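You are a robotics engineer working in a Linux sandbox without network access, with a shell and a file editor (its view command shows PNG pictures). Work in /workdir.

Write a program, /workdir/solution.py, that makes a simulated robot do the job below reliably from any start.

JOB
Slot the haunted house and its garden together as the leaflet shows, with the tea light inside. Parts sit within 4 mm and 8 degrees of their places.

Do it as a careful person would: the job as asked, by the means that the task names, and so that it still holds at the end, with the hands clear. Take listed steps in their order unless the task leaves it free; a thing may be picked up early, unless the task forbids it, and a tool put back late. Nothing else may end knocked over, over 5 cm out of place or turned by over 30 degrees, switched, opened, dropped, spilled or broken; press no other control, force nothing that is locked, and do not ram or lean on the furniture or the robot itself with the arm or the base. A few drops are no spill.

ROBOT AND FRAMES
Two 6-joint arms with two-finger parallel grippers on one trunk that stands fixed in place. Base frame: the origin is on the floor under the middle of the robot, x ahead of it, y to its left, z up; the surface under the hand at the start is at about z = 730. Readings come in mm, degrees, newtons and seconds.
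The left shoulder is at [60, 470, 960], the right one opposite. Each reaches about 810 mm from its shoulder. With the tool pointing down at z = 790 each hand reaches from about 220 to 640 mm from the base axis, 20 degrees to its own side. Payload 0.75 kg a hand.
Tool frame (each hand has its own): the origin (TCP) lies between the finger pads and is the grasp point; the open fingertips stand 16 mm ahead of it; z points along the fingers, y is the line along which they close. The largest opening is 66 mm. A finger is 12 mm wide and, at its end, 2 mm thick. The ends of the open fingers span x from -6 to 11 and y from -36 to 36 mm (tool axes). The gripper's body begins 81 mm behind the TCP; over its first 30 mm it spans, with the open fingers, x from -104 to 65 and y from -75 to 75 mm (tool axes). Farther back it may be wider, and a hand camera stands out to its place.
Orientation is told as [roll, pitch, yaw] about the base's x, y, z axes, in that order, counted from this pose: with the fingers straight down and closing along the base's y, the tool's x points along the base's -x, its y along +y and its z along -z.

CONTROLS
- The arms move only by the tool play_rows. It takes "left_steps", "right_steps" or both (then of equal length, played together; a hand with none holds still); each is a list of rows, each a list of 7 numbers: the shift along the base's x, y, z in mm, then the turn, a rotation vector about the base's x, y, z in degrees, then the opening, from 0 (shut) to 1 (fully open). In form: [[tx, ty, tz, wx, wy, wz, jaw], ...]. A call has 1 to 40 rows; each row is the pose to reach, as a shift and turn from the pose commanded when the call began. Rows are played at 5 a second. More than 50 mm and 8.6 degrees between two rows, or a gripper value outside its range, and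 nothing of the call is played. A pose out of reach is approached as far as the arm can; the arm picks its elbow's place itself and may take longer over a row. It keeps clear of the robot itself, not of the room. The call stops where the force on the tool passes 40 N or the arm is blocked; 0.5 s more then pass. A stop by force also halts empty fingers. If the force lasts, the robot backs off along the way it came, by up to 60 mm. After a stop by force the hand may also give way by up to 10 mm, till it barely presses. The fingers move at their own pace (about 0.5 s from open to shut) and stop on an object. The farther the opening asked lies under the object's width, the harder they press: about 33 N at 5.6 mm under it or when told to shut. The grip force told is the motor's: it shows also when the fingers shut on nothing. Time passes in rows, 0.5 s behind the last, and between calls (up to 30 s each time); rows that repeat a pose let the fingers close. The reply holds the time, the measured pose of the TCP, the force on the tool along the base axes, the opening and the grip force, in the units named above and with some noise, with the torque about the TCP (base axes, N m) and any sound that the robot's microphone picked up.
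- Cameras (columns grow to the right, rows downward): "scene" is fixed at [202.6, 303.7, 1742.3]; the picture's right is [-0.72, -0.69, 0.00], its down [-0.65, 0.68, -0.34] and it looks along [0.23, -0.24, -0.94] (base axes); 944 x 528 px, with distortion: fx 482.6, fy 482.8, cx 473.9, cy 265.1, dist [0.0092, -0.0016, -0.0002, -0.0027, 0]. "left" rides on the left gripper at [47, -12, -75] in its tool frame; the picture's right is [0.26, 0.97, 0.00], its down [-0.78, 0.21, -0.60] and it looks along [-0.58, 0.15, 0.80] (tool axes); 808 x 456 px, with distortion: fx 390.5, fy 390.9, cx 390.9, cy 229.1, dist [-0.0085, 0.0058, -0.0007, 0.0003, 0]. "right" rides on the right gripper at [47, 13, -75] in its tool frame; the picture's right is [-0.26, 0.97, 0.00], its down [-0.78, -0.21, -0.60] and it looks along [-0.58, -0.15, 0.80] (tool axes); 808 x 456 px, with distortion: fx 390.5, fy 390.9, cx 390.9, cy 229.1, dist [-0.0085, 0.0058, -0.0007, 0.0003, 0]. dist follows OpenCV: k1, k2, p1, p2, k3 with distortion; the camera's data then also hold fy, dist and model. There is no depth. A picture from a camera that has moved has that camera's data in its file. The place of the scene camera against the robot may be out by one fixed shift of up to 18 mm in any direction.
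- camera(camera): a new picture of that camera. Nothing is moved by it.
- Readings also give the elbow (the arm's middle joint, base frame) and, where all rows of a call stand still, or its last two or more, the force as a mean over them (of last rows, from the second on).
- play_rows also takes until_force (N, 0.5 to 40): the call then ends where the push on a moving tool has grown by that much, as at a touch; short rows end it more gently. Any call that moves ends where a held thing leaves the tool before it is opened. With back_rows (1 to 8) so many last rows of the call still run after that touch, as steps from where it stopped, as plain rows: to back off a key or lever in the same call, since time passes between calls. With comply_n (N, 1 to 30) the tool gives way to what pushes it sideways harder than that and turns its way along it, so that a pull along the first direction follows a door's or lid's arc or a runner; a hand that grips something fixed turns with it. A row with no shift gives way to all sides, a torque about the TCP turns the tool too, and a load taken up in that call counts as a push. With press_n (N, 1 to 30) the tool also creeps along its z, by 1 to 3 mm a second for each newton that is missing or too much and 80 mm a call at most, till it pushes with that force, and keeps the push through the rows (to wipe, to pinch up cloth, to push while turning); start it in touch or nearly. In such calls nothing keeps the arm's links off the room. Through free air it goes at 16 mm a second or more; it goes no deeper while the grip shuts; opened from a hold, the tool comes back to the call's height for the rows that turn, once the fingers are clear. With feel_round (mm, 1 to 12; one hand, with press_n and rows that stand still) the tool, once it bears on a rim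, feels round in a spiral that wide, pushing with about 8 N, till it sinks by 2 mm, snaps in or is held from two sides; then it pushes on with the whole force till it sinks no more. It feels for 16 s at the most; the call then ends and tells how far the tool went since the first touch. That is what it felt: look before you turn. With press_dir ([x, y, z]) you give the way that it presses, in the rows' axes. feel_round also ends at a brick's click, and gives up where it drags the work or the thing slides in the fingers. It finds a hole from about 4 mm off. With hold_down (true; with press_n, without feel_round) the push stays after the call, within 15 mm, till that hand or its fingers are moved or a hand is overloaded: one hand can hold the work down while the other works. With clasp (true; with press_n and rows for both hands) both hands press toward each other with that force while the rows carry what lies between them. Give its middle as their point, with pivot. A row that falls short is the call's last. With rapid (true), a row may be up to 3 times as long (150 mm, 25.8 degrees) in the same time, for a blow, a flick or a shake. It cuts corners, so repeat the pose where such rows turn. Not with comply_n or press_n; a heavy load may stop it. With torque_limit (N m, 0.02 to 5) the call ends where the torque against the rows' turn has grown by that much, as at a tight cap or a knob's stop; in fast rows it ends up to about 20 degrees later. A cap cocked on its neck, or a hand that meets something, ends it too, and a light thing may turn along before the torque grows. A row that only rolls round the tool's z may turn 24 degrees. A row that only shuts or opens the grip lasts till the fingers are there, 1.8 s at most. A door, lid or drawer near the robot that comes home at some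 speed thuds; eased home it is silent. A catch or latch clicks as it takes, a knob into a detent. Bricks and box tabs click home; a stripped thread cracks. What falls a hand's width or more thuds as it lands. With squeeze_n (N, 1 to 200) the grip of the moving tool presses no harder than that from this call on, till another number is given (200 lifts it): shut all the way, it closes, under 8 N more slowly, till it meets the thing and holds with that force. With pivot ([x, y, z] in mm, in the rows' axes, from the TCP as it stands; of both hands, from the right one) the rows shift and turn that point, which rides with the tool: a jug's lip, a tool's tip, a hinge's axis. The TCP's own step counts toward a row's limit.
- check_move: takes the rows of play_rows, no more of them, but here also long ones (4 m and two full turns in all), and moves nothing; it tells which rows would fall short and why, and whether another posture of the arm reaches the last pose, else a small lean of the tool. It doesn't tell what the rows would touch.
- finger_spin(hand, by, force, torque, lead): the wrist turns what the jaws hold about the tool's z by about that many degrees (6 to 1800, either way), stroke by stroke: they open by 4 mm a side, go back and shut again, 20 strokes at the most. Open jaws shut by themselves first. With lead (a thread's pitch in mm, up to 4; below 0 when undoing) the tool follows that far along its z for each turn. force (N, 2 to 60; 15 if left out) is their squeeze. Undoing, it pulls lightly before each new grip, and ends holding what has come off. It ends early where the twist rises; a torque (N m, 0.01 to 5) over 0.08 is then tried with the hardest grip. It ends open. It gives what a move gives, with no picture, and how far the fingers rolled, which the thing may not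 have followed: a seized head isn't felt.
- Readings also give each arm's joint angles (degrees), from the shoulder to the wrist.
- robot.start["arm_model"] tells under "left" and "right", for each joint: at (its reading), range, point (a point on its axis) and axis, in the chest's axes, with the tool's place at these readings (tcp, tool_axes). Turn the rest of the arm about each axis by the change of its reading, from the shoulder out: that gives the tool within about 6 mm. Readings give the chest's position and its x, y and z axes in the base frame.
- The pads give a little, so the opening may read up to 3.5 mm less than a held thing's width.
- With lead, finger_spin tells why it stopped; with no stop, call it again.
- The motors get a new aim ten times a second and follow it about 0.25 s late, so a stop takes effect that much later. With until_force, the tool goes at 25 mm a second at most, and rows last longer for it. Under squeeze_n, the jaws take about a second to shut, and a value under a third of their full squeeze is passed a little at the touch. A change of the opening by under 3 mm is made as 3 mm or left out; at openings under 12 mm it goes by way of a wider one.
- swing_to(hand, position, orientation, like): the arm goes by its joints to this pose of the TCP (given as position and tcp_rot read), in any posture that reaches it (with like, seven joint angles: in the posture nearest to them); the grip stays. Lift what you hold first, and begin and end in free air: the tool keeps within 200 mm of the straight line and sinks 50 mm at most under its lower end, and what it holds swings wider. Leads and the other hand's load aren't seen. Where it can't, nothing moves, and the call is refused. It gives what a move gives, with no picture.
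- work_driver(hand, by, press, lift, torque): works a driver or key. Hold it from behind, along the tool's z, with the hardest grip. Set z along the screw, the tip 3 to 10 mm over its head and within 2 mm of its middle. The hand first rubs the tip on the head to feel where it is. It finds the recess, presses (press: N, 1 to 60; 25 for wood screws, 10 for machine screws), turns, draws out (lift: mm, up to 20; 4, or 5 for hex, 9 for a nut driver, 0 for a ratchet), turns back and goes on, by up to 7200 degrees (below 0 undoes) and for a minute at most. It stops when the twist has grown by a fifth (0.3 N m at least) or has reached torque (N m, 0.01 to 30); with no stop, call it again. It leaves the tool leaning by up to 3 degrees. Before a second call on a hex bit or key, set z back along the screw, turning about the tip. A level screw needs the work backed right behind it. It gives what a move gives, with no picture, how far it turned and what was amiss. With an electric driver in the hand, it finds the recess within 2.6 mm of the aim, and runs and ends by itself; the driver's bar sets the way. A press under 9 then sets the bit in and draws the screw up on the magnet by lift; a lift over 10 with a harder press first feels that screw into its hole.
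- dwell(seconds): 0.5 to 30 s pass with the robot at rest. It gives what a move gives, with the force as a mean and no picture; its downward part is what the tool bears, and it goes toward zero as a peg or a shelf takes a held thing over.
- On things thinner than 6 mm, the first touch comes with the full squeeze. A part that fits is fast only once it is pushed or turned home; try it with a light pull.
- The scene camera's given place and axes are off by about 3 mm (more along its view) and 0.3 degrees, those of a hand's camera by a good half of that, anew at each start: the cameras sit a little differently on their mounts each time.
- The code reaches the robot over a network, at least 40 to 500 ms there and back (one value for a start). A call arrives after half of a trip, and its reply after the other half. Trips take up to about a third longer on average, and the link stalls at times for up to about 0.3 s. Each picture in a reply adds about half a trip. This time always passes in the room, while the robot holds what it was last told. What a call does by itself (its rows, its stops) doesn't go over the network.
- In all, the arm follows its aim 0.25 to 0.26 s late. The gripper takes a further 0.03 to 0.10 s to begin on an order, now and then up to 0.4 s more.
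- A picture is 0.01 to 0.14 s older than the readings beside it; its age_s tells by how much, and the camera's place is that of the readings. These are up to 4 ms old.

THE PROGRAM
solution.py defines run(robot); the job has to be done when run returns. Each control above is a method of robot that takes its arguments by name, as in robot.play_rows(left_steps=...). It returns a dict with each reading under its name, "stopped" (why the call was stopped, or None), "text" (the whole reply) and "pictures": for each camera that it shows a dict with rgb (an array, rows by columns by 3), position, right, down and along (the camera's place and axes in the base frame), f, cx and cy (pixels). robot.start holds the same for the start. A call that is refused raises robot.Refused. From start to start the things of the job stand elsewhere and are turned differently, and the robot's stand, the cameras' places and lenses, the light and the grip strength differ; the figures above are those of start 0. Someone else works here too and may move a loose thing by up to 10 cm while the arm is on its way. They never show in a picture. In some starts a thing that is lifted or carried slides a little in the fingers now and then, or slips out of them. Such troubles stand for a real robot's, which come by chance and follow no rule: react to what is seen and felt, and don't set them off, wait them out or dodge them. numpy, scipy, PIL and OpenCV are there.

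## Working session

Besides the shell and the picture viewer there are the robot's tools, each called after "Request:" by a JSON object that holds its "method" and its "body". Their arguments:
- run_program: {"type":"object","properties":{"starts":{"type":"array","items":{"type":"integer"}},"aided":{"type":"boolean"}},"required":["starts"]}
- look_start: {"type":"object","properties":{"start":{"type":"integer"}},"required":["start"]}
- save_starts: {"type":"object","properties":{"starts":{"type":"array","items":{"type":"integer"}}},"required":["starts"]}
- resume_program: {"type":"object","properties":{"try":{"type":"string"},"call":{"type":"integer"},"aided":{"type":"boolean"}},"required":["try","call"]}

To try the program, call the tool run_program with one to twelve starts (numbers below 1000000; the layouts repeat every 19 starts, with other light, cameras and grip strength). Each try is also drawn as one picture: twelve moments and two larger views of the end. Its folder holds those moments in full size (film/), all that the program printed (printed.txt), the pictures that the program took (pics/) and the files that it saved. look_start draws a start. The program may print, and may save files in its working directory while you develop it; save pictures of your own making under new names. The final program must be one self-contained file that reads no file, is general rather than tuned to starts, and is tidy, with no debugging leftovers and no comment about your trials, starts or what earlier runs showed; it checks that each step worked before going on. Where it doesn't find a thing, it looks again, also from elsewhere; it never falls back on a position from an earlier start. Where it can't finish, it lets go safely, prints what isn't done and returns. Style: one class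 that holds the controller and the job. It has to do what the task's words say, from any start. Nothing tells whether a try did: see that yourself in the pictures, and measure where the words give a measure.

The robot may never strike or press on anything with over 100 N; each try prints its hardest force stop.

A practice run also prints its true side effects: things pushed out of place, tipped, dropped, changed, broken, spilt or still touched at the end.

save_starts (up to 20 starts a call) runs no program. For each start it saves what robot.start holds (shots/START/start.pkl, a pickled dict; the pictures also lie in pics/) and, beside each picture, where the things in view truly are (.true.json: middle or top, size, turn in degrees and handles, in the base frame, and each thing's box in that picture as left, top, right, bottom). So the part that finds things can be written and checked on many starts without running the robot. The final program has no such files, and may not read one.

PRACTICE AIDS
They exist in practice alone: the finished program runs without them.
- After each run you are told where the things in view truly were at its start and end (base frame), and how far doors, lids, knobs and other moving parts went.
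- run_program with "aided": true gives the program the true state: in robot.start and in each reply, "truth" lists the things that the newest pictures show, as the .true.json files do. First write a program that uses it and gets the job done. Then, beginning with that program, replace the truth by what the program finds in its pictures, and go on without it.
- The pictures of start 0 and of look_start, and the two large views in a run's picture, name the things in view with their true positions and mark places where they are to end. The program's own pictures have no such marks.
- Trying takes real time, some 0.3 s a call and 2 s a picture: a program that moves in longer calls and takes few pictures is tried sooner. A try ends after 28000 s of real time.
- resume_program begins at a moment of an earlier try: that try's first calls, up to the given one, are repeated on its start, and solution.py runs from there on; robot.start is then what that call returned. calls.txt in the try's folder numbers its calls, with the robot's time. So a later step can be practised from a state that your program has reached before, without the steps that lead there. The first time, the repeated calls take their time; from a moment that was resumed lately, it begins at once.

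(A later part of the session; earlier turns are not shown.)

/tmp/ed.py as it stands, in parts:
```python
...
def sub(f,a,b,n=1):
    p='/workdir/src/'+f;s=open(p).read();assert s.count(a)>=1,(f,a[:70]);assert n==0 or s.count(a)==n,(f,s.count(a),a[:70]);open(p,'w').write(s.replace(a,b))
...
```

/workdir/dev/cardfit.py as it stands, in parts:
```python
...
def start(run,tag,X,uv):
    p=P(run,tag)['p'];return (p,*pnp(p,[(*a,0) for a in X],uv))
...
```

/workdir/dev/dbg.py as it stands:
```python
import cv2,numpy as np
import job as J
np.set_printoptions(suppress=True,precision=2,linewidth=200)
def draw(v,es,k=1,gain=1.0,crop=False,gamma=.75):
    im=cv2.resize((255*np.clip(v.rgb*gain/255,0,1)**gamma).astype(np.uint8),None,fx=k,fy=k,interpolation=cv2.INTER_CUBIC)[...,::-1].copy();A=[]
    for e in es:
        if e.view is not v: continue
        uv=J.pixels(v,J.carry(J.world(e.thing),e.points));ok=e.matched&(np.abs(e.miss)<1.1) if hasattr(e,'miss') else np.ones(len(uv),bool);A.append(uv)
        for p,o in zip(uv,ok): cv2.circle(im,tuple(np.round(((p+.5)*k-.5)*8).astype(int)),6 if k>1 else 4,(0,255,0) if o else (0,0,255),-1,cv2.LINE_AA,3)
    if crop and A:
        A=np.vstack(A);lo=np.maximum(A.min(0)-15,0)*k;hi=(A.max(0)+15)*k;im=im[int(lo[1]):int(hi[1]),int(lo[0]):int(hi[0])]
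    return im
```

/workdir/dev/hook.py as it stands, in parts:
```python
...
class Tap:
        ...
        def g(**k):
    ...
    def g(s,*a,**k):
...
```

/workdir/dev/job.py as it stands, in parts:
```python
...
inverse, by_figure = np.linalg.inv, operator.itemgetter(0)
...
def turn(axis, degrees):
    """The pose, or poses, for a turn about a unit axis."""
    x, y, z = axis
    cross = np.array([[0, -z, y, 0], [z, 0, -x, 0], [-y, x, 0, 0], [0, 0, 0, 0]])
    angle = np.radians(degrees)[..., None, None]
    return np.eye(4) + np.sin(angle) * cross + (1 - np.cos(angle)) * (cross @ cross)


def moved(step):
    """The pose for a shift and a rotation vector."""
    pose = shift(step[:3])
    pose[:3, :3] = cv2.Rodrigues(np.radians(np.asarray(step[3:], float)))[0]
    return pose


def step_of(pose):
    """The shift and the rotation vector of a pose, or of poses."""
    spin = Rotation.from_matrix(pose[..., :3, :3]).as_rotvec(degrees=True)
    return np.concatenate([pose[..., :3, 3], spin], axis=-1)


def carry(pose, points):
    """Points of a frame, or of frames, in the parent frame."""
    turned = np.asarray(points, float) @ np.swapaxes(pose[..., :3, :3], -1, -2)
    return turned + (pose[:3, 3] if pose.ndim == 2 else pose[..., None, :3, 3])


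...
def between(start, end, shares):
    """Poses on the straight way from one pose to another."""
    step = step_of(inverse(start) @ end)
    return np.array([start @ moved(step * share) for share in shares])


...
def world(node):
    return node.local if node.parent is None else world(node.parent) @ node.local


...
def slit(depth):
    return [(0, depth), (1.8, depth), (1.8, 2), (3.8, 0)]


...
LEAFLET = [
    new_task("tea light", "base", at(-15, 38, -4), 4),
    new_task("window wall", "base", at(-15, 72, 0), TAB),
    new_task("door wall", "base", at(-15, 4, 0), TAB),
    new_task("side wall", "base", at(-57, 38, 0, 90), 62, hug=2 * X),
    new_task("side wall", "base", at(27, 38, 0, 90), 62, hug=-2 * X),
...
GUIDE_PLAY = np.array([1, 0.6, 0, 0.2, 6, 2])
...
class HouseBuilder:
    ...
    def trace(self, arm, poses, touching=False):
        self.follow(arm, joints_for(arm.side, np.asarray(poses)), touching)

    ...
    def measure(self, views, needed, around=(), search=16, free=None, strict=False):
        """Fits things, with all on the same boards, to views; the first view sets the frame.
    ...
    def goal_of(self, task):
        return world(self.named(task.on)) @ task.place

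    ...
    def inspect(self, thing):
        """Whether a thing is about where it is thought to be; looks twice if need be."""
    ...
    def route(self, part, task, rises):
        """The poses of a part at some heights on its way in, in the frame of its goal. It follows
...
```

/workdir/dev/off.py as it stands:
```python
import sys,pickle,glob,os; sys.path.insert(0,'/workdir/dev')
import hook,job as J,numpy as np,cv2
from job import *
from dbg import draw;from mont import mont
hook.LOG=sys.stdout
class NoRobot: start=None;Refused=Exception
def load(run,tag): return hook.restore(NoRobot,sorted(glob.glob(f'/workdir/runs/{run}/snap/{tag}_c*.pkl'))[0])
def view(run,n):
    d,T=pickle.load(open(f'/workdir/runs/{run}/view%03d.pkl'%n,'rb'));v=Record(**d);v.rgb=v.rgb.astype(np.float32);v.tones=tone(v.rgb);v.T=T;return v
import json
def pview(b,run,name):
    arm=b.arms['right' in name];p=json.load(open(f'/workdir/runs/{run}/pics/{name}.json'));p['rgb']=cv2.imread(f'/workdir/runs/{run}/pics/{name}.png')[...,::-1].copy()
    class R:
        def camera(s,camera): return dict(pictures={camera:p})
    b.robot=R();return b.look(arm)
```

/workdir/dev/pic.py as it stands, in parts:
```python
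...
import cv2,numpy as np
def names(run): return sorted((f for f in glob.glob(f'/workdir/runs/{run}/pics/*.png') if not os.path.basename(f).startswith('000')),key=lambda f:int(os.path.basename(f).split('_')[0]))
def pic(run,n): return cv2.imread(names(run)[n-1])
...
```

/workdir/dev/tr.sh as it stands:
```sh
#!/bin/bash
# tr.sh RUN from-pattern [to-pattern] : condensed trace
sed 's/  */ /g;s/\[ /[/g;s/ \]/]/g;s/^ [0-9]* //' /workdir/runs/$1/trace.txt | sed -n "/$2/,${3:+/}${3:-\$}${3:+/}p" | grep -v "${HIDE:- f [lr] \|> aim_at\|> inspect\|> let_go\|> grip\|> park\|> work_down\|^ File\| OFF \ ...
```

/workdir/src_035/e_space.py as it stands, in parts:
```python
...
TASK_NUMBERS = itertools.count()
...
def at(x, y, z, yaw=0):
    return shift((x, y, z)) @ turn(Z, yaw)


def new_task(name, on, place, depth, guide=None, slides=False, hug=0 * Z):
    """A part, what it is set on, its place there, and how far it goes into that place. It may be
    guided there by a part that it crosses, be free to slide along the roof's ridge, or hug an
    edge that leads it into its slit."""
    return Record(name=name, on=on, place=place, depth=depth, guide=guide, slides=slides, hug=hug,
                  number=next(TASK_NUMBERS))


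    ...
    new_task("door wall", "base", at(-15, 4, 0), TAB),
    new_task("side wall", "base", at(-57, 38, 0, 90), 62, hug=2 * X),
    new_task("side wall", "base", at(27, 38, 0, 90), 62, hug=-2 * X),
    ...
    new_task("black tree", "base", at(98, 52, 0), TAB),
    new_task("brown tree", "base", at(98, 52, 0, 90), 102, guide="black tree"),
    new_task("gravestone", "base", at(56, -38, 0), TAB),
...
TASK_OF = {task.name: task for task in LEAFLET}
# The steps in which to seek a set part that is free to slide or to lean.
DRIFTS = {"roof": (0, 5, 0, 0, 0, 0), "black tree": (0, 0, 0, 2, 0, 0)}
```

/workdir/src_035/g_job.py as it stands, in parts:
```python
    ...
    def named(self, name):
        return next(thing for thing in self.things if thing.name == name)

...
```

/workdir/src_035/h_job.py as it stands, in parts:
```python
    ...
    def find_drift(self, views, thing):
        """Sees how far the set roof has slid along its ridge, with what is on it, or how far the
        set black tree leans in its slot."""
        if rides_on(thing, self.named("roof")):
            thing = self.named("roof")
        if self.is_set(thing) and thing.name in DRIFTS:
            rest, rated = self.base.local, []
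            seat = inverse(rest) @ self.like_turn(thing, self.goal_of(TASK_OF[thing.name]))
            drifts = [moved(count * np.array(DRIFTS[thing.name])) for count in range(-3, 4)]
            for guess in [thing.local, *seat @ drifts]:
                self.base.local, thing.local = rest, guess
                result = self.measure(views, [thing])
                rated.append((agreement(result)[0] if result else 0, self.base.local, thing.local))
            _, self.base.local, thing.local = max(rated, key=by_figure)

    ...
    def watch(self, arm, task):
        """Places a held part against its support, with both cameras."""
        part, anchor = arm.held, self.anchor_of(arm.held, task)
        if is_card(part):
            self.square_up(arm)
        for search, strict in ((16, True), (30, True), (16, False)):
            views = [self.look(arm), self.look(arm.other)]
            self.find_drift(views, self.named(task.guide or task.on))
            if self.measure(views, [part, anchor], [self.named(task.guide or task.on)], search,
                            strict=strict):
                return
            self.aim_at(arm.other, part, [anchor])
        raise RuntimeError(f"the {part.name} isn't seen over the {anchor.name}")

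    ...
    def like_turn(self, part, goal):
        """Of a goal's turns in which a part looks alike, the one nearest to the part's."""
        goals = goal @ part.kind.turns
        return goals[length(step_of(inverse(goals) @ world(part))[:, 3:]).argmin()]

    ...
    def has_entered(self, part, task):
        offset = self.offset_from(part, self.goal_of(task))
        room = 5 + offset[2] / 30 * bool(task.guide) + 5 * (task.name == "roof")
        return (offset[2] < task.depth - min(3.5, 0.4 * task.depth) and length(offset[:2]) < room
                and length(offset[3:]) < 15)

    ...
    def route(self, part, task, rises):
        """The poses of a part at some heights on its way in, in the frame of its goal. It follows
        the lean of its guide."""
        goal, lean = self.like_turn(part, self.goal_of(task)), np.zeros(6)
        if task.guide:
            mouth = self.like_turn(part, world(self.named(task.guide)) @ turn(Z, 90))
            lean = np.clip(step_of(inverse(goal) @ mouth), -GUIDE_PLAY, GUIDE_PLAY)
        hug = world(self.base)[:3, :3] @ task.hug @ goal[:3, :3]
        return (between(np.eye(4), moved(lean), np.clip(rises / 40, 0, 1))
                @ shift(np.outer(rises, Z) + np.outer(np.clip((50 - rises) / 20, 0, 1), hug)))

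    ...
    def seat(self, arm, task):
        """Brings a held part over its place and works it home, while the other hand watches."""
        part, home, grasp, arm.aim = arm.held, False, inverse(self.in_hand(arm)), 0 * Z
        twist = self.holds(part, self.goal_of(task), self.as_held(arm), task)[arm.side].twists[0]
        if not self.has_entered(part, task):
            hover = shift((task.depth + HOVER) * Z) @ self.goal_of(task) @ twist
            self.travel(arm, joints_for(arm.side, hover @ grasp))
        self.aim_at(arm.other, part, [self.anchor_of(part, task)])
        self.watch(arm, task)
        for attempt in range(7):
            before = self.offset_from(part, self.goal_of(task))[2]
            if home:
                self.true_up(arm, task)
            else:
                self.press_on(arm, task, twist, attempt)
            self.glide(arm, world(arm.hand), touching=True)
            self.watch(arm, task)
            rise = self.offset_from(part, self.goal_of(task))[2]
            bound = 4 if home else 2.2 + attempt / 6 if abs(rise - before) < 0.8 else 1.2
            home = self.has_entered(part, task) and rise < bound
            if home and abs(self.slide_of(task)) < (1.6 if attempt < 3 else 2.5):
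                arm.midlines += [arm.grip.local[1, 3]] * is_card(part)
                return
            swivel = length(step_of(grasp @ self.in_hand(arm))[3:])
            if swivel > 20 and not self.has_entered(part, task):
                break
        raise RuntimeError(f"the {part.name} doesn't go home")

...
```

```bash
cd /workdir; ls runs/035_start151/pics | sed -n 100,160p | grep png | tr '\n' ' '; cat > /tmp/i.py <<'E'
import sys; sys.path.insert(0,'/workdir/dev')
from off import *
for d in sorted(glob.glob('/workdir/runs/03[345]_*')):
    run=os.path.basename(d)
    try: b=load(run,'t03')
    except Exception: continue
    out=[]
    for n in (1,2):
        p=b.set_parts[n]; P=inverse(b.goal_of(LEAFLET[n]))@world(p)
        out.append((round(carry(P,30*Z)[1],1),round(carry(P,np.array([42,0,30]))[1],1),round(carry(P,np.array([-42,0,30]))[1],1)))
    print(run,[tuple(map(float,o)) for o in out])
E
python3 /tmp/i.py
```

```text
171_right.png 175_left.png 178_left.png 182_left.png 187_left.png 188_right.png 194_left.png 195_right.png 199_right.png 202_left.png 207_left.png 211_left.png 216_right.png 220_right.png 232_right.png 233_left.png 241_right.png 242_left.png 246_right.png 247_left.png 252_right.png 253_left.png 259_right.png 260_left.png 265_right.png 266_left.png 270_right.png 271_left.png 275_right.png 276_left.png 283_left.png 033_start108 [(0.1, 0.2, 0.0), (1.4, 1.4, 1.4)]
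033_start109 [(0.5, 0.7, 0.2), (1.0, 1.0, 1.0)]
033_start110 [(0.7, 0.7, 0.7), (0.6, 0.5, 0.6)]
033_start111 [(0.1, 0.0, 0.1), (2.9, 2.9, 2.9)]
033_start112 [(1.6, 1.6, 1.6), (0.9, 1.1, 0.8)]
033_start114 [(0.5, 0.6, 0.5), (0.3, 0.4, 0.2)]
033_start115 [(0.4, 0.4, 0.3), (0.6, 0.5, 0.8)]
033_start116 [(2.2, 2.3, 2.0), (-1.1, -1.1, -1.1)]
033_start118 [(0.5, 0.7, 0.4), (2.5, 2.7, 2.4)]
033_start119 [(0.3, 0.3, 0.2), (0.6, 0.5, 0.7)]
033_start120 [(-1.2, -1.2, -1.3), (1.2, 1.2, 1.2)]
034_start121 [(-1.7, -1.7, -1.6), (-0.1, -0.1, -0.1)]
034_start122 [(2.3, 2.4, 2.2), (-3.2, -3.3, -3.1)]
034_start123 [(0.3, 0.3, 0.2), (1.9, 1.9, 1.9)]
034_start124 [(0.2, 0.3, 0.1), (0.9, 0.8, 1.0)]
034_start125 [(0.5, 0.5, 0.4), (3.3, 3.2, 3.3)]
034_start126 [(0.1, -0.0, 0.1), (0.8, 0.6, 0.9)]
034_start128 [(0.7, 0.7, 0.7), (1.5, 1.5, 1.5)]
034_start129 [(0.6, 0.5, 0.7), (1.5, 1.5, 1.4)]
034_start130 [(0.3, 0.4, 0.1), (0.6, 0.6, 0.6)]
034_start131 [(0.1, 0.2, -0.0), (0.6, 0.5, 0.6)]
035_start135 [(2.8, 2.9, 2.6), (0.4, 0.2, 0.6)]
035_start139 [(0.3, 0.3, 0.2), (0.0, 0.3, -0.2)]
035_start140 [(-0.2, -0.2, -0.3), (-0.6, -0.6, -0.6)]
035_start141 [(-0.4, -0.4, -0.5), (-0.7, -0.6, -0.8)]
035_start142 [(-0.6, -0.8, -0.5), (-0.5, -0.6, -0.4)]
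035_start144 [(-0.1, 0.1, -0.2), (-0.1, -0.1, -0.1)]
035_start146 [(1.2, 1.3, 1.1), (0.9, 0.8, 1.1)]
035_start148 [(0.6, 0.4, 0.9), (3.3, 3.4, 3.1)]
035_start149 [(0.5, 0.5, 0.5), (0.7, 0.7, 0.8)]
035_start150 [(0.3, 0.2, 0.4), (0.5, 0.5, 0.5)]
035_start151 [(3.0, 2.9, 3.0), (0.7, 0.8, 0.7)]
```

```bash
cd /workdir; python3 -c "
import cv2,numpy as np
R=lambda n:cv2.imread(f'runs/035_start151/pics/{n}.png')
a=[cv2.resize(R(n)[0:300,280:808],None,fx=1.5,fy=1.5,interpolation=cv2.INTER_CUBIC) for n in ['232_right','241_right','246_right','252_right']]
b=[cv2.resize(R(n)[60:260,260:560],None,fx=2.25,fy=2.25,interpolation=cv2.INTER_CUBIC) for n in ['233_left','242_left','247_left','253_left']]
cv2.imwrite('pics/g.png',np.vstack([np.hstack([x,y]) for x,y in zip(a,b)]))
"
```

```text
(no output)
```

View /workdir/pics/g.png

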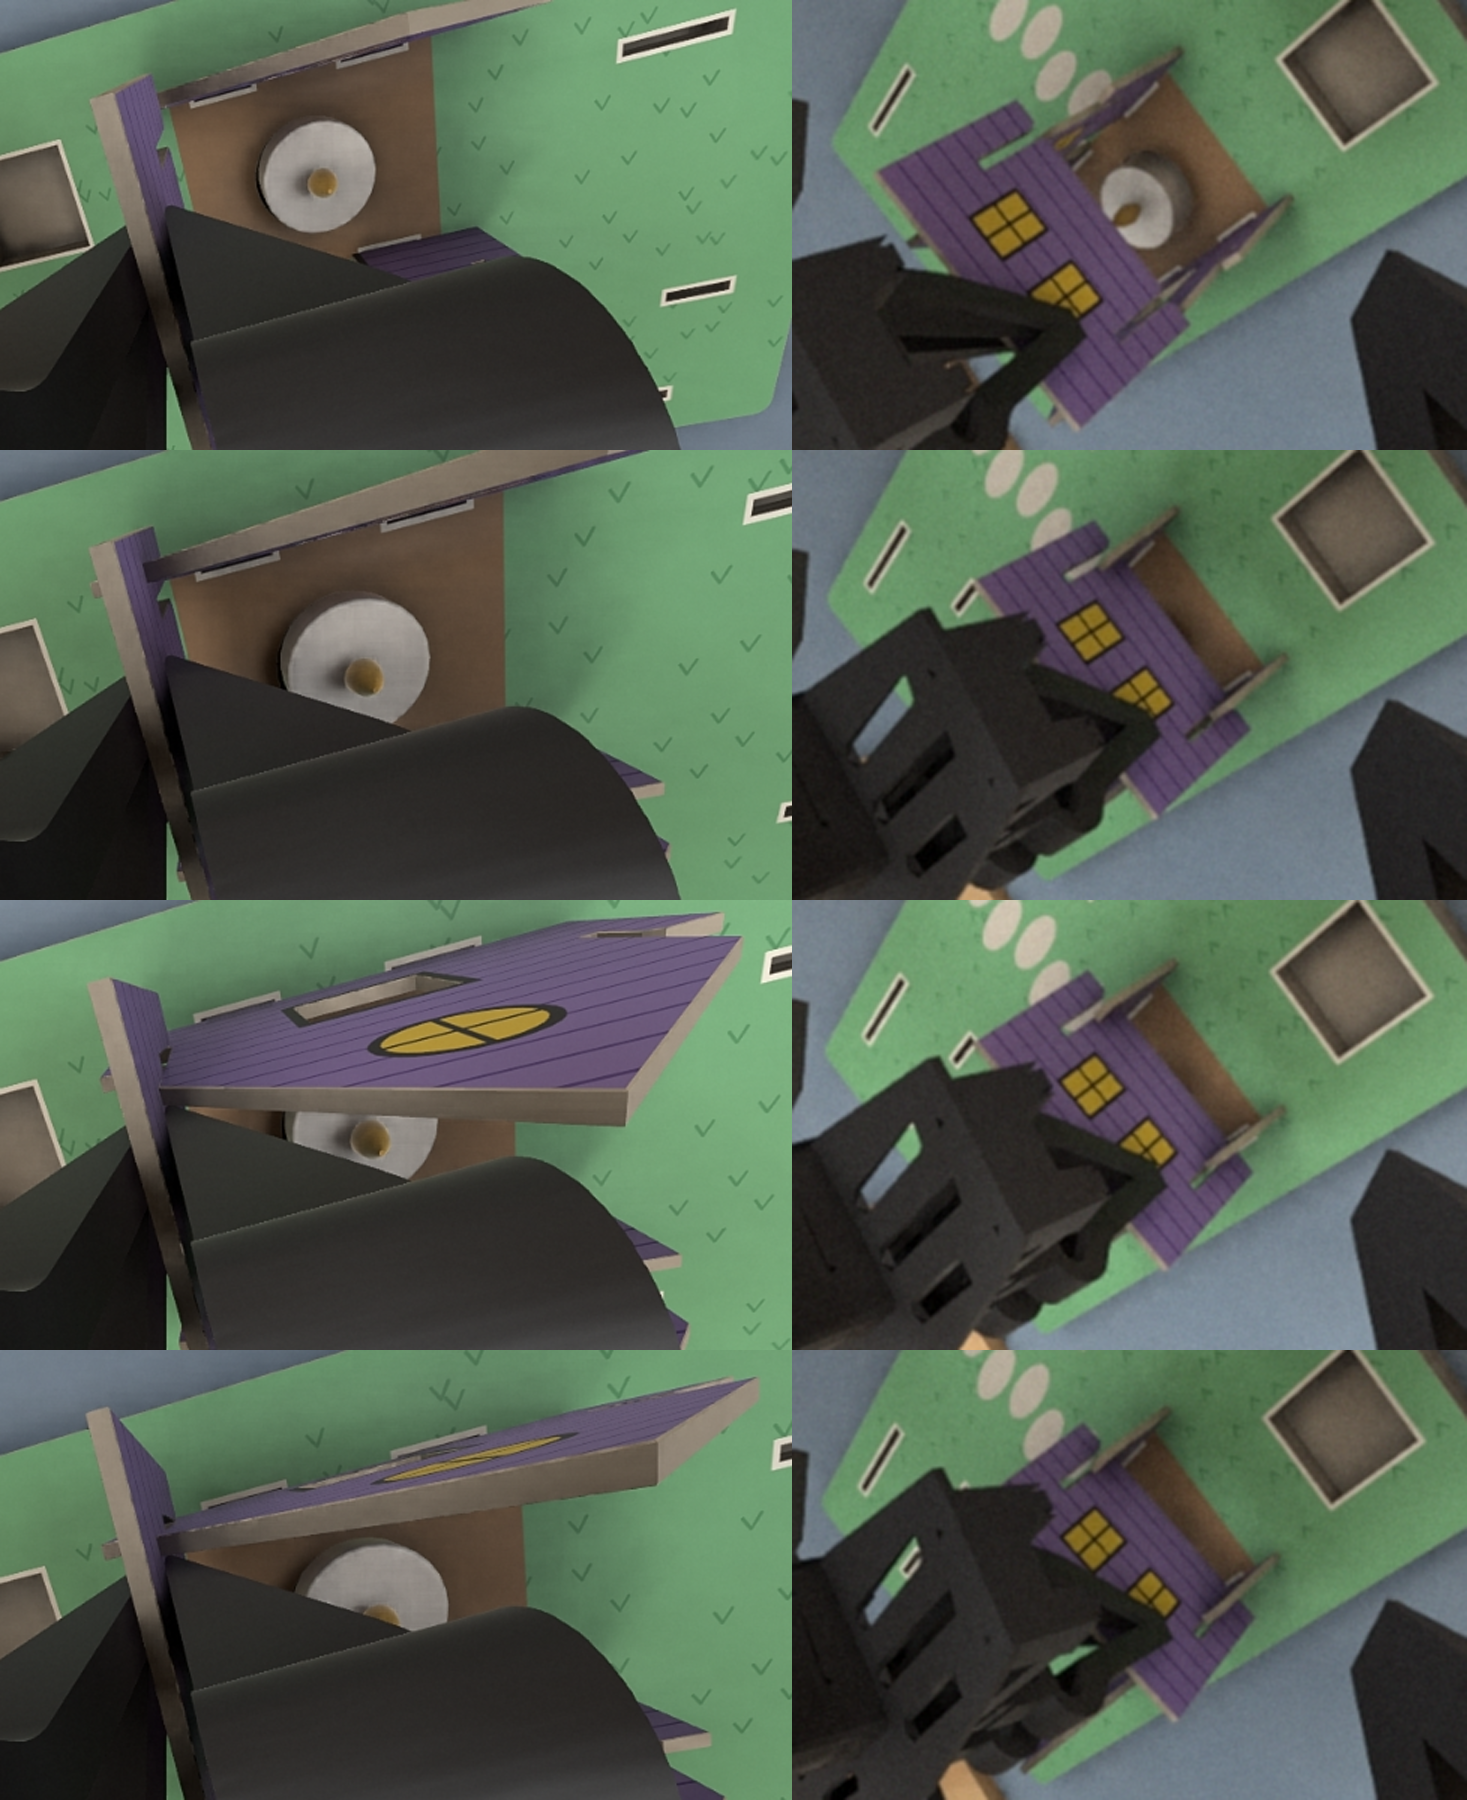

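```bash
cd /workdir; for r in runs/0{29,30,31,32,33,34,35}_*; do r=$(basename $r); [ -f runs/$r/trace.txt ] || continue; W=200 dev/tr.sh $r "TASK 3" "TASK 5" | awk -v r=$r '/TASK [34]/{s=s" |"} / at \[/{gsub(/\[/,"");last=$5;lx=$3} /> wiggle/{s=s" w("last","lx")";n++} /> seat/{s=s" s"} END{if(n)print r, s}'; done; cat dev/drive.py
```

```text
032_start100  | s w(26.9,1.1) | s
032_start101  | s s w(34.4,5.7) | s
032_start102  | s w(29.1,0.5) | s
032_start107  | s w(24.2,7.4) | s w(-0.6,0.2) w(-0.5,-0.5)
032_start98  | s | s w(-0.6,-0.6) w(-0.2,0.7) w(-0.5,0.1)
032_start99  | s w(28.5,2.3) | s s
033_start111  | s w(26.,5.1) | s
033_start116  | s w(28.5,5.1) | s w(9.,3.1) w(2.1,2.1)
033_start119  | s | s w(39.8,3.3)
034_start121  | s | s s w(29.8,4.8)
034_start122  | s s w(1.3,3.1) w(3.2,-0.3) w(2.9,-0.7) w(1.1,-0.2) | s
034_start123  | s w(19.4,-1.) w(14.8,-0.7) w(15.5,-1.) w(14.2,-1.1) w(15.,-1.2) w(15.,-0.3) s w(14.5,-1.6) w(14.6,-2.4) w(14.4,-1.2) w(14.3,-1.2) w(14.5,-1.1) w(14.9,-0.7) s w(12.,-2.) w(10.4,-1.1) w(9.9,-1.4) w(9.1,-1.) w(7.9,-1.2) w(7.,-1.3)
034_start124  | s w(-0.7,-0.5) | s w(-1.1,-0.3)
034_start125  | s w(29.,2.2) w(26.4,2.2) | s
034_start128  | s | s w(1.1,1.1)
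035_start135  | s w(28.5,3.5) | s
035_start142  | s w(-0.3,0.) | s w(37.1,2.1)
035_start144  | s | s w(40.1,3.1)
035_start148  | s | s w(-0.1,-0.7) w(-0.4,0.7)
035_start150  | s w(-0.4,-0.3) | s
035_start151  | s w(30.1,-1.8) w(26.8,-2.8) w(23.9,-3.8) w(8.1,-2.3) w(12.4,-1.8) w(15.8,2.5) s | s w(15.6,3.6) w(14.5,3.) w(13.9,3.9) w(12.2,4.2) w(14.9,4.7) w(10.7,2.3) s w(10.4,1.5) w(10.4,2.2) w(9.6,2.1) w(2.9,1.1) s w(2.,-1.1) s
import hook,job as J,time,json,traceback
def run(robot):
    C=json.load(open('/workdir/dev/conf.json'));hook.KEEP=C.get('keep',False);hook.MAXFAIL=C.get('maxfail',4);hook.DROP=C.get('drop',0)
    if C.get('exp'):
        import importlib;importlib.import_module(C['exp'][0]).install(*C['exp'][1:])
    try:
        if C.get('resume'):
            b=hook.restore(robot,'/workdir/runs/'+C['resume'])
            for a in b.arms: a.angles=[0]*7
            if 'left_position' in robot.start: b.note(robot.start)
            b.get_ready=lambda:True
        else: b=J.HouseBuilder(hook.Tap(robot))
        b.run()
    except hook.Enough as e: print('FAIL',e)
    hook.snapshot(b,'end')
    print(len(b.set_parts),'set',hook.STATE['clock'],'cpu',round(time.process_time()))
```

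```bash
cd /workdir; cat > /tmp/e.py <<'E'
import sys; sys.path.insert(0,'/workdir/dev')
from ed import *
sub('e_space.py','''def new_task(name, on, place, depth, guide=None, slides=False, hug=0 * Z):
    """A part, what it is set on, its place there, and how far it goes into that place. It may be
    guided there by a part that it crosses, be free to slide along the roof's ridge, or hug an
    edge that leads it into its slit."""
    return Record(name=name, on=on, place=place, depth=depth, guide=guide, slides=slides, hug=hug,
                  number=next(TASK_NUMBERS))
''','''def new_task(name, on, place, depth, crosses=(), slides=False, hug=0 * Z):
    """A part, what it is set on, its place there, and how far it goes into that place. It may
    cross cards that are free to lean (a single one is its guide), be free to slide along the
    roof's ridge, or hug an edge that leads it into its slit."""
    return Record(name=name, on=on, place=place, depth=depth, crosses=crosses, slides=slides,
                  hug=hug, guide=crosses[0] if len(crosses) == 1 else None,
                  number=next(TASK_NUMBERS))
''')
sub('e_space.py','at(-57, 38, 0, 90), 62, hug=2 * X)','at(-57, 38, 0, 90), 62, ("window wall", "door wall"), hug=2 * X)')
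sub('e_space.py','102, guide="black tree")','102, ("black tree",))')
sub('e_space.py','''DRIFTS = {"roof": (0, 5, 0, 0, 0, 0), "black tree": (0, 0, 0, 2, 0, 0)}''','''DRIFTS = {"roof": (0, 5, 0, 0, 0, 0),
          **{name: (0, 0, 0, 2, 0, 0) for task in LEAFLET for name in task.crosses}}''')
sub('h_job.py','''        """Sees how far the set roof has slid along its ridge, with what is on it, or how far the
        set black tree leans in its slot."""''','''        """Sees how far the set roof has slid along its ridge, with what is on it, or how far a
        set card that is to be crossed leans in its slot."""''')
sub('h_job.py','''            self.find_drift(views, self.named(task.guide or task.on))
''','''            for name in task.crosses or [task.on]:
                self.find_drift(views, self.named(name))
''')
sub('h_job.py','''        the lean of its guide."""
        goal, lean = self.like_turn(part, self.goal_of(task)), np.zeros(6)
        if task.guide:
            mouth = self.like_turn(part, world(self.named(task.guide)) @ turn(Z, 90))
            lean = np.clip(step_of(inverse(goal) @ mouth), -GUIDE_PLAY, GUIDE_PLAY)
        hug = world(self.base)[:3, :3] @ task.hug @ goal[:3, :3]
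        return (between(np.eye(4), moved(lean), np.clip(rises / 40, 0, 1))
''','''        the lean of the cards that it crosses."""
        goal, lean = self.like_turn(part, self.goal_of(task)), np.zeros(6)
        for card in map(self.named, task.crosses):
            drift = world(card) @ inverse(self.like_turn(card, self.goal_of(TASK_OF[card.name])))
            lean += step_of(inverse(goal) @ drift @ goal) / len(task.crosses)
        lean = moved(np.clip(lean, -GUIDE_PLAY, GUIDE_PLAY))
        hug = world(self.base)[:3, :3] @ task.hug @ goal[:3, :3]
        return (between(np.eye(4), lean, np.clip(2.5 * rises / task.depth, 0, 1))
''')
sub('h_job.py','''            if swivel > 20 and not self.has_entered(part, task):
                break''','''            if swivel > 20 and not self.has_entered(part, task) or swivel > 12 and rise > 15:
                break''')
E
python3 /tmp/e.py; python3 dev/build.py; awk 'length>100' src/*.py; cat src/g_job.py
```

```text
    # ---- choosing grasps

    def holds(self, part, pose, style, task=None):
        """For each arm: what the grasps of a style cost for lifting a part from a pose, or for
        setting it there in a task, and how the part is best turned for each. Infinite where the
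        arm can't."""
        gives = give_of(part, pose, bool(task))
        twists = (part.kind.turns[:, None] @ gives).reshape(-1, 4, 4)
        rise, opening = (task.depth + HOVER, style.snug) if task else (LIFT, style.opening)
        ground = min(self.mat, carry(pose, part.shape.cloud)[:, 2].min())
        obstacles = [floor_at(ground)] + [thing for thing in self.others(part)
                                          if not (task and rides_on(thing, part))]
        costs = np.full((2, len(twists), len(style.grasps)), np.inf)
        for k, twist in enumerate(() if task and task.depth and style.weak else twists):
            hands = shift(7 * style.pinch * Z) @ pose @ twist @ style.grasps
            for arm, own in zip(self.arms, costs):
                own[k] = awkwardness(arm.side, hands, rise) + 2 * bool(k % len(gives))
            near = costs[:, k].min(0) < costs[:, :k].min(1, initial=np.inf).max(0)
            cramped = crowding(hands[near], max(rise, LIFT), opening, obstacles)
            trespass = 1 - gaps_between(gripper(opening), hands[near], self.clutter, 1)
            cramped = np.maximum(2 * cramped, 8 * cramped - 24) if task else cramped
            costs[:, k, near] += cramped + trespass / 3
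            costs[:, k, ~near] = np.inf
        return {arm.side: Record(costs=own.min(0), twists=twists[own.argmin(0)])
                for arm, own in zip(self.arms, costs)}

    def as_held(self, arm):
        """An arm's style, with the one grasp that it has."""
        grasps = inverse(self.in_hand(arm))[None]
        return Record(**{**vars(arm.style), "grasps": grasps, "costs": np.zeros(1)})

    def starts(self, part):
        """For each arm and style: the costs of the grasps with which a part's way may begin.
        Those of pinches are varied, so that one that slips isn't tried over and over."""
        holder = self.holder_of(part)
        if holder:
            return [Record(arm=holder, style=self.as_held(holder), costs=np.zeros(1),
                           twists=np.eye(4)[None])]
        return [Record(arm=arm, style=style, twists=hold.twists,
                       costs=hold.costs + style.costs + style.pinch * self.random.uniform(0, 3))
                for style in part.kind.styles if lies_flat(part) or not style.pinch
                for arm, hold in zip(self.arms, self.holds(part, world(part), style).values())]

    def meeting_place(self, giver, part, held_by, taken_by):
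        """The giver's posture for passing a part over in free air; None where there is none."""
        taker, tries = giver.other, 5000
        poses = shift(self.random.uniform((280, -110, 950), (460, 110, 1090), (tries, 3)))
        poses[:, :3, :3] = Rotation.random(tries, self.random).as_matrix()
        postures = [joints_for(arm.side, poses @ grasp @ back)
                    for back in (np.eye(4), BACKED_OFF)
                    for arm, grasp in ((giver, held_by), (taker, taken_by))]
        costs = sum(strain(joints) + np.abs(joints[:, 3:]).sum(1) / 300 for joints in postures)
        for k in np.argsort(costs)[:min(12, np.isfinite(costs).sum())]:
            giving, taking = self.bodies(giver, postures[0][k]), self.bodies(taker, postures[1][k])
            gaps = [gaps_between(body.shape, body.local[None], self.obstacles(part) + others)[0]
                    for body, others in zip(giving + taking, (taking[1:], taking, [], []))]
            if min(gaps) > 30:
                return postures[0][k]
        return None

    def plan_handover(self, part, start, onward):
        """The cheapest pair of grasps that both hands can have on a part at once."""
        usual, turns, best = part.kind.styles[0], part.kind.turns, Record(cost=np.inf)
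        usable = varied(usual.grasps, onward, 250)
        takes = (turns[:, None] @ usual.grasps[usable]).reshape(-1, 4, 4)
        for k in varied(start.style.grasps, start.costs, 600):
            grasp = start.style.grasps[k]
            totals = start.costs[k] + np.tile(onward[usable], len(turns)) + DETOUR
            totals += np.maximum(0, 130 - angle_between(takes[:, :3, 2], grasp[:3, 2])) / 30
            hopeful = np.flatnonzero((totals < best.cost - 0.3)
                                     & (length(takes[:, :3, 3] - grasp[:3, 3]) > 22))
            gaps = passing_gaps(start.style.opening, usual.opening, inverse(grasp) @ takes[hopeful])
            totals = np.where(gaps > 4, totals[hopeful] + (14 - gaps) ** 2 / 25, np.inf)
            if totals.min(initial=np.inf) < best.cost - 0.3:
                take = takes[hopeful[totals.argmin()]]
                posture = self.meeting_place(start.arm, part, grasp, take)
                if posture is not None:
                    best = Record(cost=totals.min(), start=start, index=k, take=take,
                                  posture=posture)
        return best

    def free_spots(self, part):
        """Poses in which a solid part could stand: on the lawn, or on the mat between things."""
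        foot, base = -part.shape.cloud[:, 2].min(), world(self.base)
        others = [thing for thing in self.others(part) if thing is not self.base]
        lawn = grid(np.arange(-100, 101, 25), np.arange(-60, 61, 30), [foot])
        lawn = shift(carry(base, lawn[length(lawn[:, :2] - (-116, 50)) > 55]))
        homes = np.array([thing.home[:2, 3] for thing in self.things if thing.name != "leaflet"])
        pairs, shares = self.random.choice(homes, (2, 400)), self.random.uniform(0.2, 0.8, (400, 1))
        amid = shares * pairs[0] + (1 - shares) * pairs[1]
        mat = shift(np.c_[amid, np.full(len(amid), self.mat + foot)])
        for spots, near in ((lawn, others), (mat, others + [self.base])):
            spots = spots @ turn(Z, self.random.uniform(0, 360, len(spots)))
            spots = spots[gaps_between(part.shape, spots, near) > 14]
            yield from sorted(spots, key=lambda spot: length(spot[:2, 3] - (300, 0)))[:20]

    def stopovers(self, part, task):
        """Tasks that put a part down on its way; a card can only wait in a fence's empty slot."""
        if not is_card(part):
            return [new_task(part.name, "base", inverse(world(self.base)) @ spot, 0)
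                    for spot in self.free_spots(part)]
        fits = part.kind.toe and part.kind.toe[0] <= self.kinds["fence"].toe[0]
        return [other for other in self.open_tasks()
                if fits and other.name == "fence" and other is not task]

    def plan_stopover(self, part, start, onward, task):
        """The cheapest spot at which to put a part down, to take it anew."""
        best = Record(cost=np.inf)
        for stop in self.stopovers(part, task):
            spot = self.goal_of(stop)
            there = self.holds(part, spot, start.style, stop)[start.arm.side].costs
            there = there + start.costs + (2 if is_card(part) else 1.5) * DETOUR
            if there.min() < best.cost:
                cost = there.min() + min((hold.costs + onward[side]).min() for side, hold
                                         in self.holds(part, spot, part.kind.styles[0]).items())
                if cost < best.cost:
                    best = Record(cost=cost, start=start, index=there.argmin(), task=stop)
        return best

    def plan(self, part, task):
        """The cheapest way on for a part: straight to its place, by a handover or by a stopover.
        A way gets dearer each time that it is tried in vain with the present grip."""
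        def offer(way, option):
            tries = self.tries[way] if self.holder_of(part) else 0
            option.way, option.cost = way, option.cost * (1 + tries / 2) + DETOUR / 2 * tries ** 2
            options.append(option)

        usual, goal, options = part.kind.styles[0], self.goal_of(task), []
        settings = self.holds(part, goal, usual, task)
        onward = {side: usual.costs + hold.costs for side, hold in settings.items()}
        starts = sorted(self.starts(part), key=lambda start: start.costs.min())
        for start in starts:
            own = settings if start.style is usual else self.holds(part, goal, start.style, task)
            costs = start.costs + own[start.arm.side].costs
            offer("straight",
                  Record(cost=costs.min(), start=start, index=costs.argmin(), task=task))
        for start in starts:
            arm, least = start.arm, start.costs.min() + DETOUR
            passed = np.minimum(onward[arm.other.side],
                                usual.costs + onward[arm.side].min() + DETOUR)
            if least + passed.min() < min(option.cost for option in options):
                offer("handover", self.plan_handover(part, start, passed))
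            if least + DETOUR < min(option.cost for option in options):
                offer("stopover", self.plan_stopover(part, start, onward, task))
        return min(options, key=lambda option: option.cost)

    def open_tasks(self):
        return [task for task in LEAFLET if task.number not in self.set_parts]

    def named(self, name):
        return next(thing for thing in self.things if thing.name == name)

    def goal_of(self, task):
        return world(self.named(task.on)) @ task.place

    def ideal_of(self, task):
        """A task's goal if all beneath it stood just as the leaflet shows."""
        beneath = TASK_OF.get(task.on)
        return (self.ideal_of(beneath) if beneath else world(self.base)) @ task.place

    # ---- choosing where the boards should lie

    def loose_parts(self):
        return [thing for thing in self.things
                if thing.parent is None and thing.name not in BOARDS]

    def board_moves(self, board, turns):
        """The poses near a board's first one that it can slide to, each with its cost."""
        spots = [0 * Z] + [reach * turn(Z, yaw)[:3, 0] for reach in (NUDGE / 2, NUDGE)
                           for yaw in range(0, 360, 30)]
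        poses = shift(np.array(spots))[:, None] @ board.home @ turn(Z, np.array(turns, float))
        others = [thing for thing in self.things if thing.name in BOARDS and thing is not board]
        least = min(3, gaps_between(board.shape, board.local[None], others)[0] - 1)
        for pose in poses.reshape(-1, 4, 4):
            way = between(board.local, pose, (0.3, 0.6, 1))
            if gaps_between(board.shape, way, others).min() > least:
                size = step_of(inverse(board.local) @ pose)
                pushes = gaps_between(board.shape, way, self.loose_parts()).min() < 2
                yield pose, DETOUR * (1 + pushes) + length(size[:3]) / 20 + abs(size[5]) / 8

    def demands_on_base(self):
        """For each step of the leaflet: the hand's poses over the base that it could be done
        with, their costs, and what fetching the part would add for each arm."""
        built = [frame("base", shape=self.base.shape)]
        for task in LEAFLET:
            part = self.new_thing(task.name)
            part.local = next(thing.local for thing in built if thing.name == task.on) @ task.place
            gives, usual = give_of(part, part.local, True), part.kind.styles[0]
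            hands = part.local @ part.kind.turns[:, None, None] @ gives[:, None] @ usual.grasps
            costs = usual.costs + 2 * (np.arange(len(gives)) > 0)[:, None] + 0 * hands[..., 0, 0]
            hands, costs = hands[hands[..., 2, 2] < -0.3], costs[hands[..., 2, 2] < -0.3]
            costs += 2 * crowding(hands, task.depth + HOVER, usual.snug, built + [floor_at(-SLAB)])
            some = varied(hands, costs, 300)
            fetch = np.minimum(DETOUR, reach_costs(self.named(task.name)))
            yield hands[some], costs[some], task.depth + HOVER, fetch - fetch.min()
            built.append(part)

    def best_base_pose(self):
        """Where the base lets the arms reach all its slots best; None if that is where it lies."""
        demands = list(self.demands_on_base())

        def cost(move):
            pose, effort = move
            return effort + sum(
                min((costs + awkwardness(side, pose @ hands, rise)).min(initial=40) + extra
                    for side, extra in zip(MIRROR, fetch)) for hands, costs, rise, fetch in demands)

        moves = self.board_moves(self.base, range(-24, 25, 12))
        pose, effort = min([(self.base.local, 0), *moves], key=cost)
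        return pose if effort else None

    def best_rack_pose(self, rack, part, task, cost):
        """A pose for a rack that makes a part in it or behind it easier to fetch, or None."""
        def promise(move):
            rack.local, effort = move
            if part.parent is not rack:
                return effort - length(world(part)[:3, 3] - rack.local[:3, 3]) / 4
            return effort + 2 * min(reach_costs(part))

        pose, best, moves = rack.local, None, list(self.board_moves(rack, (-15, 0, 15)))
        for move, effort in sorted(moves, key=promise)[:3]:
            rack.local = move
            total = self.plan(part, task).cost + effort / 2
            if total < cost:
                best, cost = rack.local, total
        rack.local = pose
        return best
```

```bash
cd /workdir; cat > /tmp/i.py <<'E'
import sys,re; sys.path.insert(0,'/workdir/dev')
from off import *
import io,time
for d in sorted(glob.glob('/workdir/runs/03[45]_*')):
    run=os.path.basename(d)
    try: b=load(run,'t03')
    except Exception: continue
    tr=open(d+'/trace.txt').read()
    tr=tr[tr.index('TASK 3'):]
    tr=tr[re.search(r'> seat \w+ side wall',tr).start():]
    m=re.search(r'M\d+ ok \[(\d+), (\d+)\]',tr)
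    pics=sorted((os.path.basename(f)[:-4] for f in glob.glob(d+'/pics/*.png') if not os.path.basename(f).startswith('000')),key=lambda n:int(n.split('_')[0]))
    names=[pics[int(k)-1] for k in m.groups()]
    hook.LOG=io.StringIO()
    for n in names: pview(b,run,n)
    b.arms['right' in names[0]].width=3; b.arms['right' in names[1]].width=66
    views=[pview(b,run,n) for n in names]
    def leans():
        return [round(float(carry(inverse(b.goal_of(LEAFLET[n]))@world(b.set_parts[n]),30*Z)[1]),1) for n in (1,2)]
    before=leans(); t=time.time()
    for name in LEAFLET[3].crosses: b.find_drift(views,b.named(name))
    part=[t for t in b.things if t.name=='side wall'][0]
    r=b.route(part,LEAFLET[3],np.array([30.]))[0]; g=b.like_turn(part,b.goal_of(LEAFLET[3]))
    print(run,names,before,leans(),(inverse(world(b.base))@g@r)[:3,3].round(1),round(time.time()-t,1))
E
python3 /tmp/i.py
```

```text
034_start121 ['233_right', '234_left'] [-1.7, -0.1] [-0.2, 0.1] [-55.2  37.7  30. ] 4.8
034_start122 ['278_right', '279_left'] [2.3, -3.2] [3.3, -2.7] [-55.5  38.7  30. ] 4.0
034_start123 ['265_left', '266_right'] [0.3, 1.9] [-0.2, 2.6] [-55.   39.2  30. ] 4.8
034_start124 ['317_left', '318_right'] [0.2, 0.9] [0.2, 0.3] [-55.3  38.4  30. ] 4.1
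034_start125 ['264_right', '265_left'] [0.5, 3.3] [0.2, 2.8] [-54.8  39.3  30. ] 3.7
034_start126 ['259_left', '260_right'] [0.1, 0.8] [0.5, -0.2] [-55.5  38.1  30. ] 5.1
034_start128 ['291_left', '292_right'] [0.7, 1.5] [0.7, 0.1] [-55.3  38.3  30. ] 4.1
034_start129 ['221_left', '222_right'] [0.6, 1.5] [0.3, 0.5] [-54.7  38.5  30. ] 3.1
034_start130 ['228_left', '229_right'] [0.3, 0.6] [-0.2, 0.1] [-55.3  37.9  30. ] 4.5
034_start131 ['272_right', '273_left'] [0.1, 0.6] [0.1, 0.0] [-54.6  38.1  30. ] 4.3
035_start135 ['255_right', '256_left'] [2.8, 0.4] [2.8, 0.7] [-54.9  39.7  30. ] 4.0
035_start139 ['239_right', '240_left'] [0.3, 0.0] [0.1, 0.5] [-55.5  38.1  30. ] 4.4
035_start140 ['240_right', '241_left'] [-0.2, -0.6] [2.7, -0.1] [-55.1  39.4  30. ] 3.7
035_start141 ['228_left', '229_right'] [-0.4, -0.7] [0.1, 0.0] [-54.9  38.1  30. ] 4.1
035_start142 ['275_right', '276_left'] [-0.6, -0.5] [0.3, 0.2] [-55.1  38.2  30. ] 4.4
035_start144 ['318_right', '319_left'] [-0.1, -0.1] [0.1, 0.1] [-55.  38.  30.] 3.1
035_start146 ['234_right', '235_left'] [1.2, 0.9] [0.1, 0.9] [-55.   38.4  30. ] 4.9
035_start148 ['236_left', '237_right'] [0.6, 3.3] [0.2, 2.2] [-55.1  39.3  30. ] 4.6
035_start149 ['235_left', '236_right'] [0.5, 0.7] [0.1, 0.3] [-54.5  38.3  30. ] 4.5
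035_start150 ['246_right', '247_left'] [0.3, 0.5] [0.1, 0.4] [-54.5  38.2  30. ] 5.2
035_start151 ['232_right', '233_left'] [3.0, 0.7] [2.6, 0.7] [-54.5  39.8  30. ] 4.9
```

```bash
cd /workdir; cat > /tmp/j.py <<'E'
import sys,re; sys.path.insert(0,'/workdir/dev')
from off import *
run='035_start140'; names=['240_right', '241_left']
b=load(run,'t03')
for n in names: pview(b,run,n)
b.arms[1].width=3; b.arms[0].width=66
views=[pview(b,run,n) for n in names]
b.find_drift(views,b.named('window wall'))
r=b.measure(views,[b.named('window wall')],search=0)
import inspect; print(inspect.getsource(draw))
E
python3 /tmp/j.py | cut -c1-200; W=200 dev/tr.sh 035_start140 "TASK 3" "TASK 4" | grep -v "^c[0-9]* >"
```

```text
     0 c169  M38 BAD [65, 66] 1385/0.77 | window wall 9/0.56 47/0.20 [-0. -0.  0.  0.  0. -0.] | base 397/0.85 641/0.89 [ 0.  0.  0. -0. -0. -0.]
     0 c169  M39 ok [65, 66] 1553/0.88 | window wall 16/0.94 209/0.90 [-0.4  0.4 -0.2  1.3 -0.  -0.1] | base 397/0.89 641/0.92 [-0.3  0.   0.4 -0.3 -0.1 -0. ]
     0 c169  M40 ok [65, 66] 1557/0.88 | window wall 16/0.94 211/0.91 [-0.4  0.4 -0.2 -0.7 -0.  -0.1] | base 397/0.89 642/0.92 [-0.3  0.   0.4 -0.3 -0.1 -0. ]
     0 c169  M41 ok [65, 66] 1559/0.89 | window wall 16/0.94 211/0.91 [-0.4  0.4 -0.2 -2.7  0.  -0.1] | base 397/0.89 641/0.92 [-0.3  0.   0.4 -0.3 -0.1 -0. ]
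     0 c169  M42 BAD [65, 66] 1383/0.77 | window wall 11/0.65 44/0.19 [ 0. -0.  0. -0. -0.  0.] | base 397/0.85 641/0.89 [ 0.  0.  0. -0. -0. -0.]
     0 c169  M43 BAD [65, 66] 1378/0.76 | window wall 9/0.53 40/0.17 [-0.  0.  0.  0.  0. -0.] | base 397/0.85 640/0.89 [ 0.  0.  0. -0. -0. -0.]
     0 c169  M44 BAD [65, 66] 1364/0.74 | window wall 9/0.39 26/0.11 [ 0. -0.  0. -0. -0.  0.] | base 397/0.85 640/0.86 [ 0.  0.  0. -0. -0. -0.]
     0 c169  M45 BAD [65, 66] 1355/0.74 | window wall 7/0.15 22/0.09 [ 0.  0. -0.  0. -0. -0.] | base 397/0.90 638/0.86 [ 0.  0.  0. -0. -0. -0.]
     0 c169  M46 ok [65, 66] 1558/0.89 | window wall 16/0.94 210/0.91 [-0.  -0.  -0.1 -0.  -0.  -0. ] | base 397/0.89 644/0.92 [ 0.  0.  0. -0.  0. -0.]
def draw(v,es,k=1,gain=1.0,crop=False,gamma=.75):
    im=cv2.resize((255*np.clip(v.rgb*gain/255,0,1)**gamma).astype(np.uint8),None,fx=k,fy=k,interpolation=cv2.INTER_CUBIC)[...,::-1].copy();A=[]
    for e in es:
        if e.view is not v: continue
        uv=J.pixels(v,J.carry(J.world(e.thing),e.points));ok=e.matched&(np.abs(e.miss)<1.1) if hasattr(e,'miss') else np.ones(len(uv),bool);A.append(uv)
        for p,o in zip(uv,ok): cv2.circle(im,tuple(np.round(((p+.5)*k-.5)*8).astype(int)),6 if k>1 else 4,(0,255,0) if o else (0,0,255),-1,cv2.LINE_AA,3)
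    if crop and A:
        A=np.vstack(A);lo=np.maximum(A.min(0)-15,0)*k;hi=(A.max(0)+15)*k;im=im[int(lo[1]):int(hi[1]),int(lo[0]):int(hi[0])]
    return im

c169 TASK 3 side wall cpu 74
c172 M38 ok [63] 416/0.93 | side wall 204/0.98 [-0.3 0.2 -0.4 -0.6 0.2 -0.] | rack 71/0.96 [0.4 0.2 -0.5 0. -0.4 0.1]
c172 PLAN side wall left handover 23.0 tcp [-45. 0. 66.] dir [0.82 0. -0.57]
c176 M39 ok [64] 370/0.85 | side wall 109/0.77 [-0.4 -0.1 -1. 0.2 -0.4 0.] | rack 148/1.00 [-0. -0.6 -1.3 0.2 0.3 0.1]
c180 M40 ok [65] 275/0.86 | rack 143/0.99 [-0. -0.5 0.8 0.1 -0. 0.1]
c184 M41 ok [66] 237/0.96 | side wall 237/0.96 [-1.1 -0.2 0.4 0.1 -0.3 0.2]
c188 M42 ok [67] 65/0.82 | side wall 65/0.82 [2.1 -0.5 0.1 -0.2 0.1 -0.3]
c193 PLAN side wall right straight 2.5 tcp [-6. -0. 63.] dir [-0.09 0. -1.]
c201 M43 ok [68, 69] 1625/0.80 | side wall 57/0.93 182/0.90 [-0.6 0.7 -0.6 0.1 0.1 -0.] | base 395/0.87 641/0.89 [-0.3 0. 0.4 -0.3 -0.1 -0.]
c202 at [-0.4 0.2 65.2 -0.2 -0.1 0.] aim [0. 0. 66. 0. 0. 0.]
c203 at [-0.3 0.2 52.7 -0.2 -0. 0.] aim [0. 0. 54.2 0. 0. 0.]
c204 at [-1.1 -0.3 41.6 -0.1 -0.1 0.1] aim [0. -0.8 41.7 0. 0. 0.]
c205 at [-1.1 -0.3 30.8 -0.1 0. 0.1] aim [0. -1.9 30.6 0. 0. 0.]
c206 at [-0.6 -0.2 18.6 0. -0. -0.] aim [0. -2. 19.8 0. 0. 0.]
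c207 at [-1.3 -0. 6.9 0.1 -0.1 -0.1] aim [0. -2. 7.6 0. 0. 0.]
c208 at [-1.8 -0.7 -0.2 -0.1 0.1 -0.2] aim [0. -2. -3. 0. 0. 0.]
c211 M44 ok [70, 71] 1353/0.85 | side wall 38/0.90 99/0.71 [0.3 0.8 0.2 0.3 -0.4 -0.] | base 282/0.95 434/0.86 [-0.1 0.3 0.1 0. -0. 0.]
c215 M45 ok [72] 865/0.85 | side wall 134/0.83 [0.6 0.2 -0.4 0.5 0.1 -0.2] | base 431/0.85 [0.3 0.7 -0.3 0.2 0.2 -0.2]
c215 TASK 4 side wall cpu 87
```

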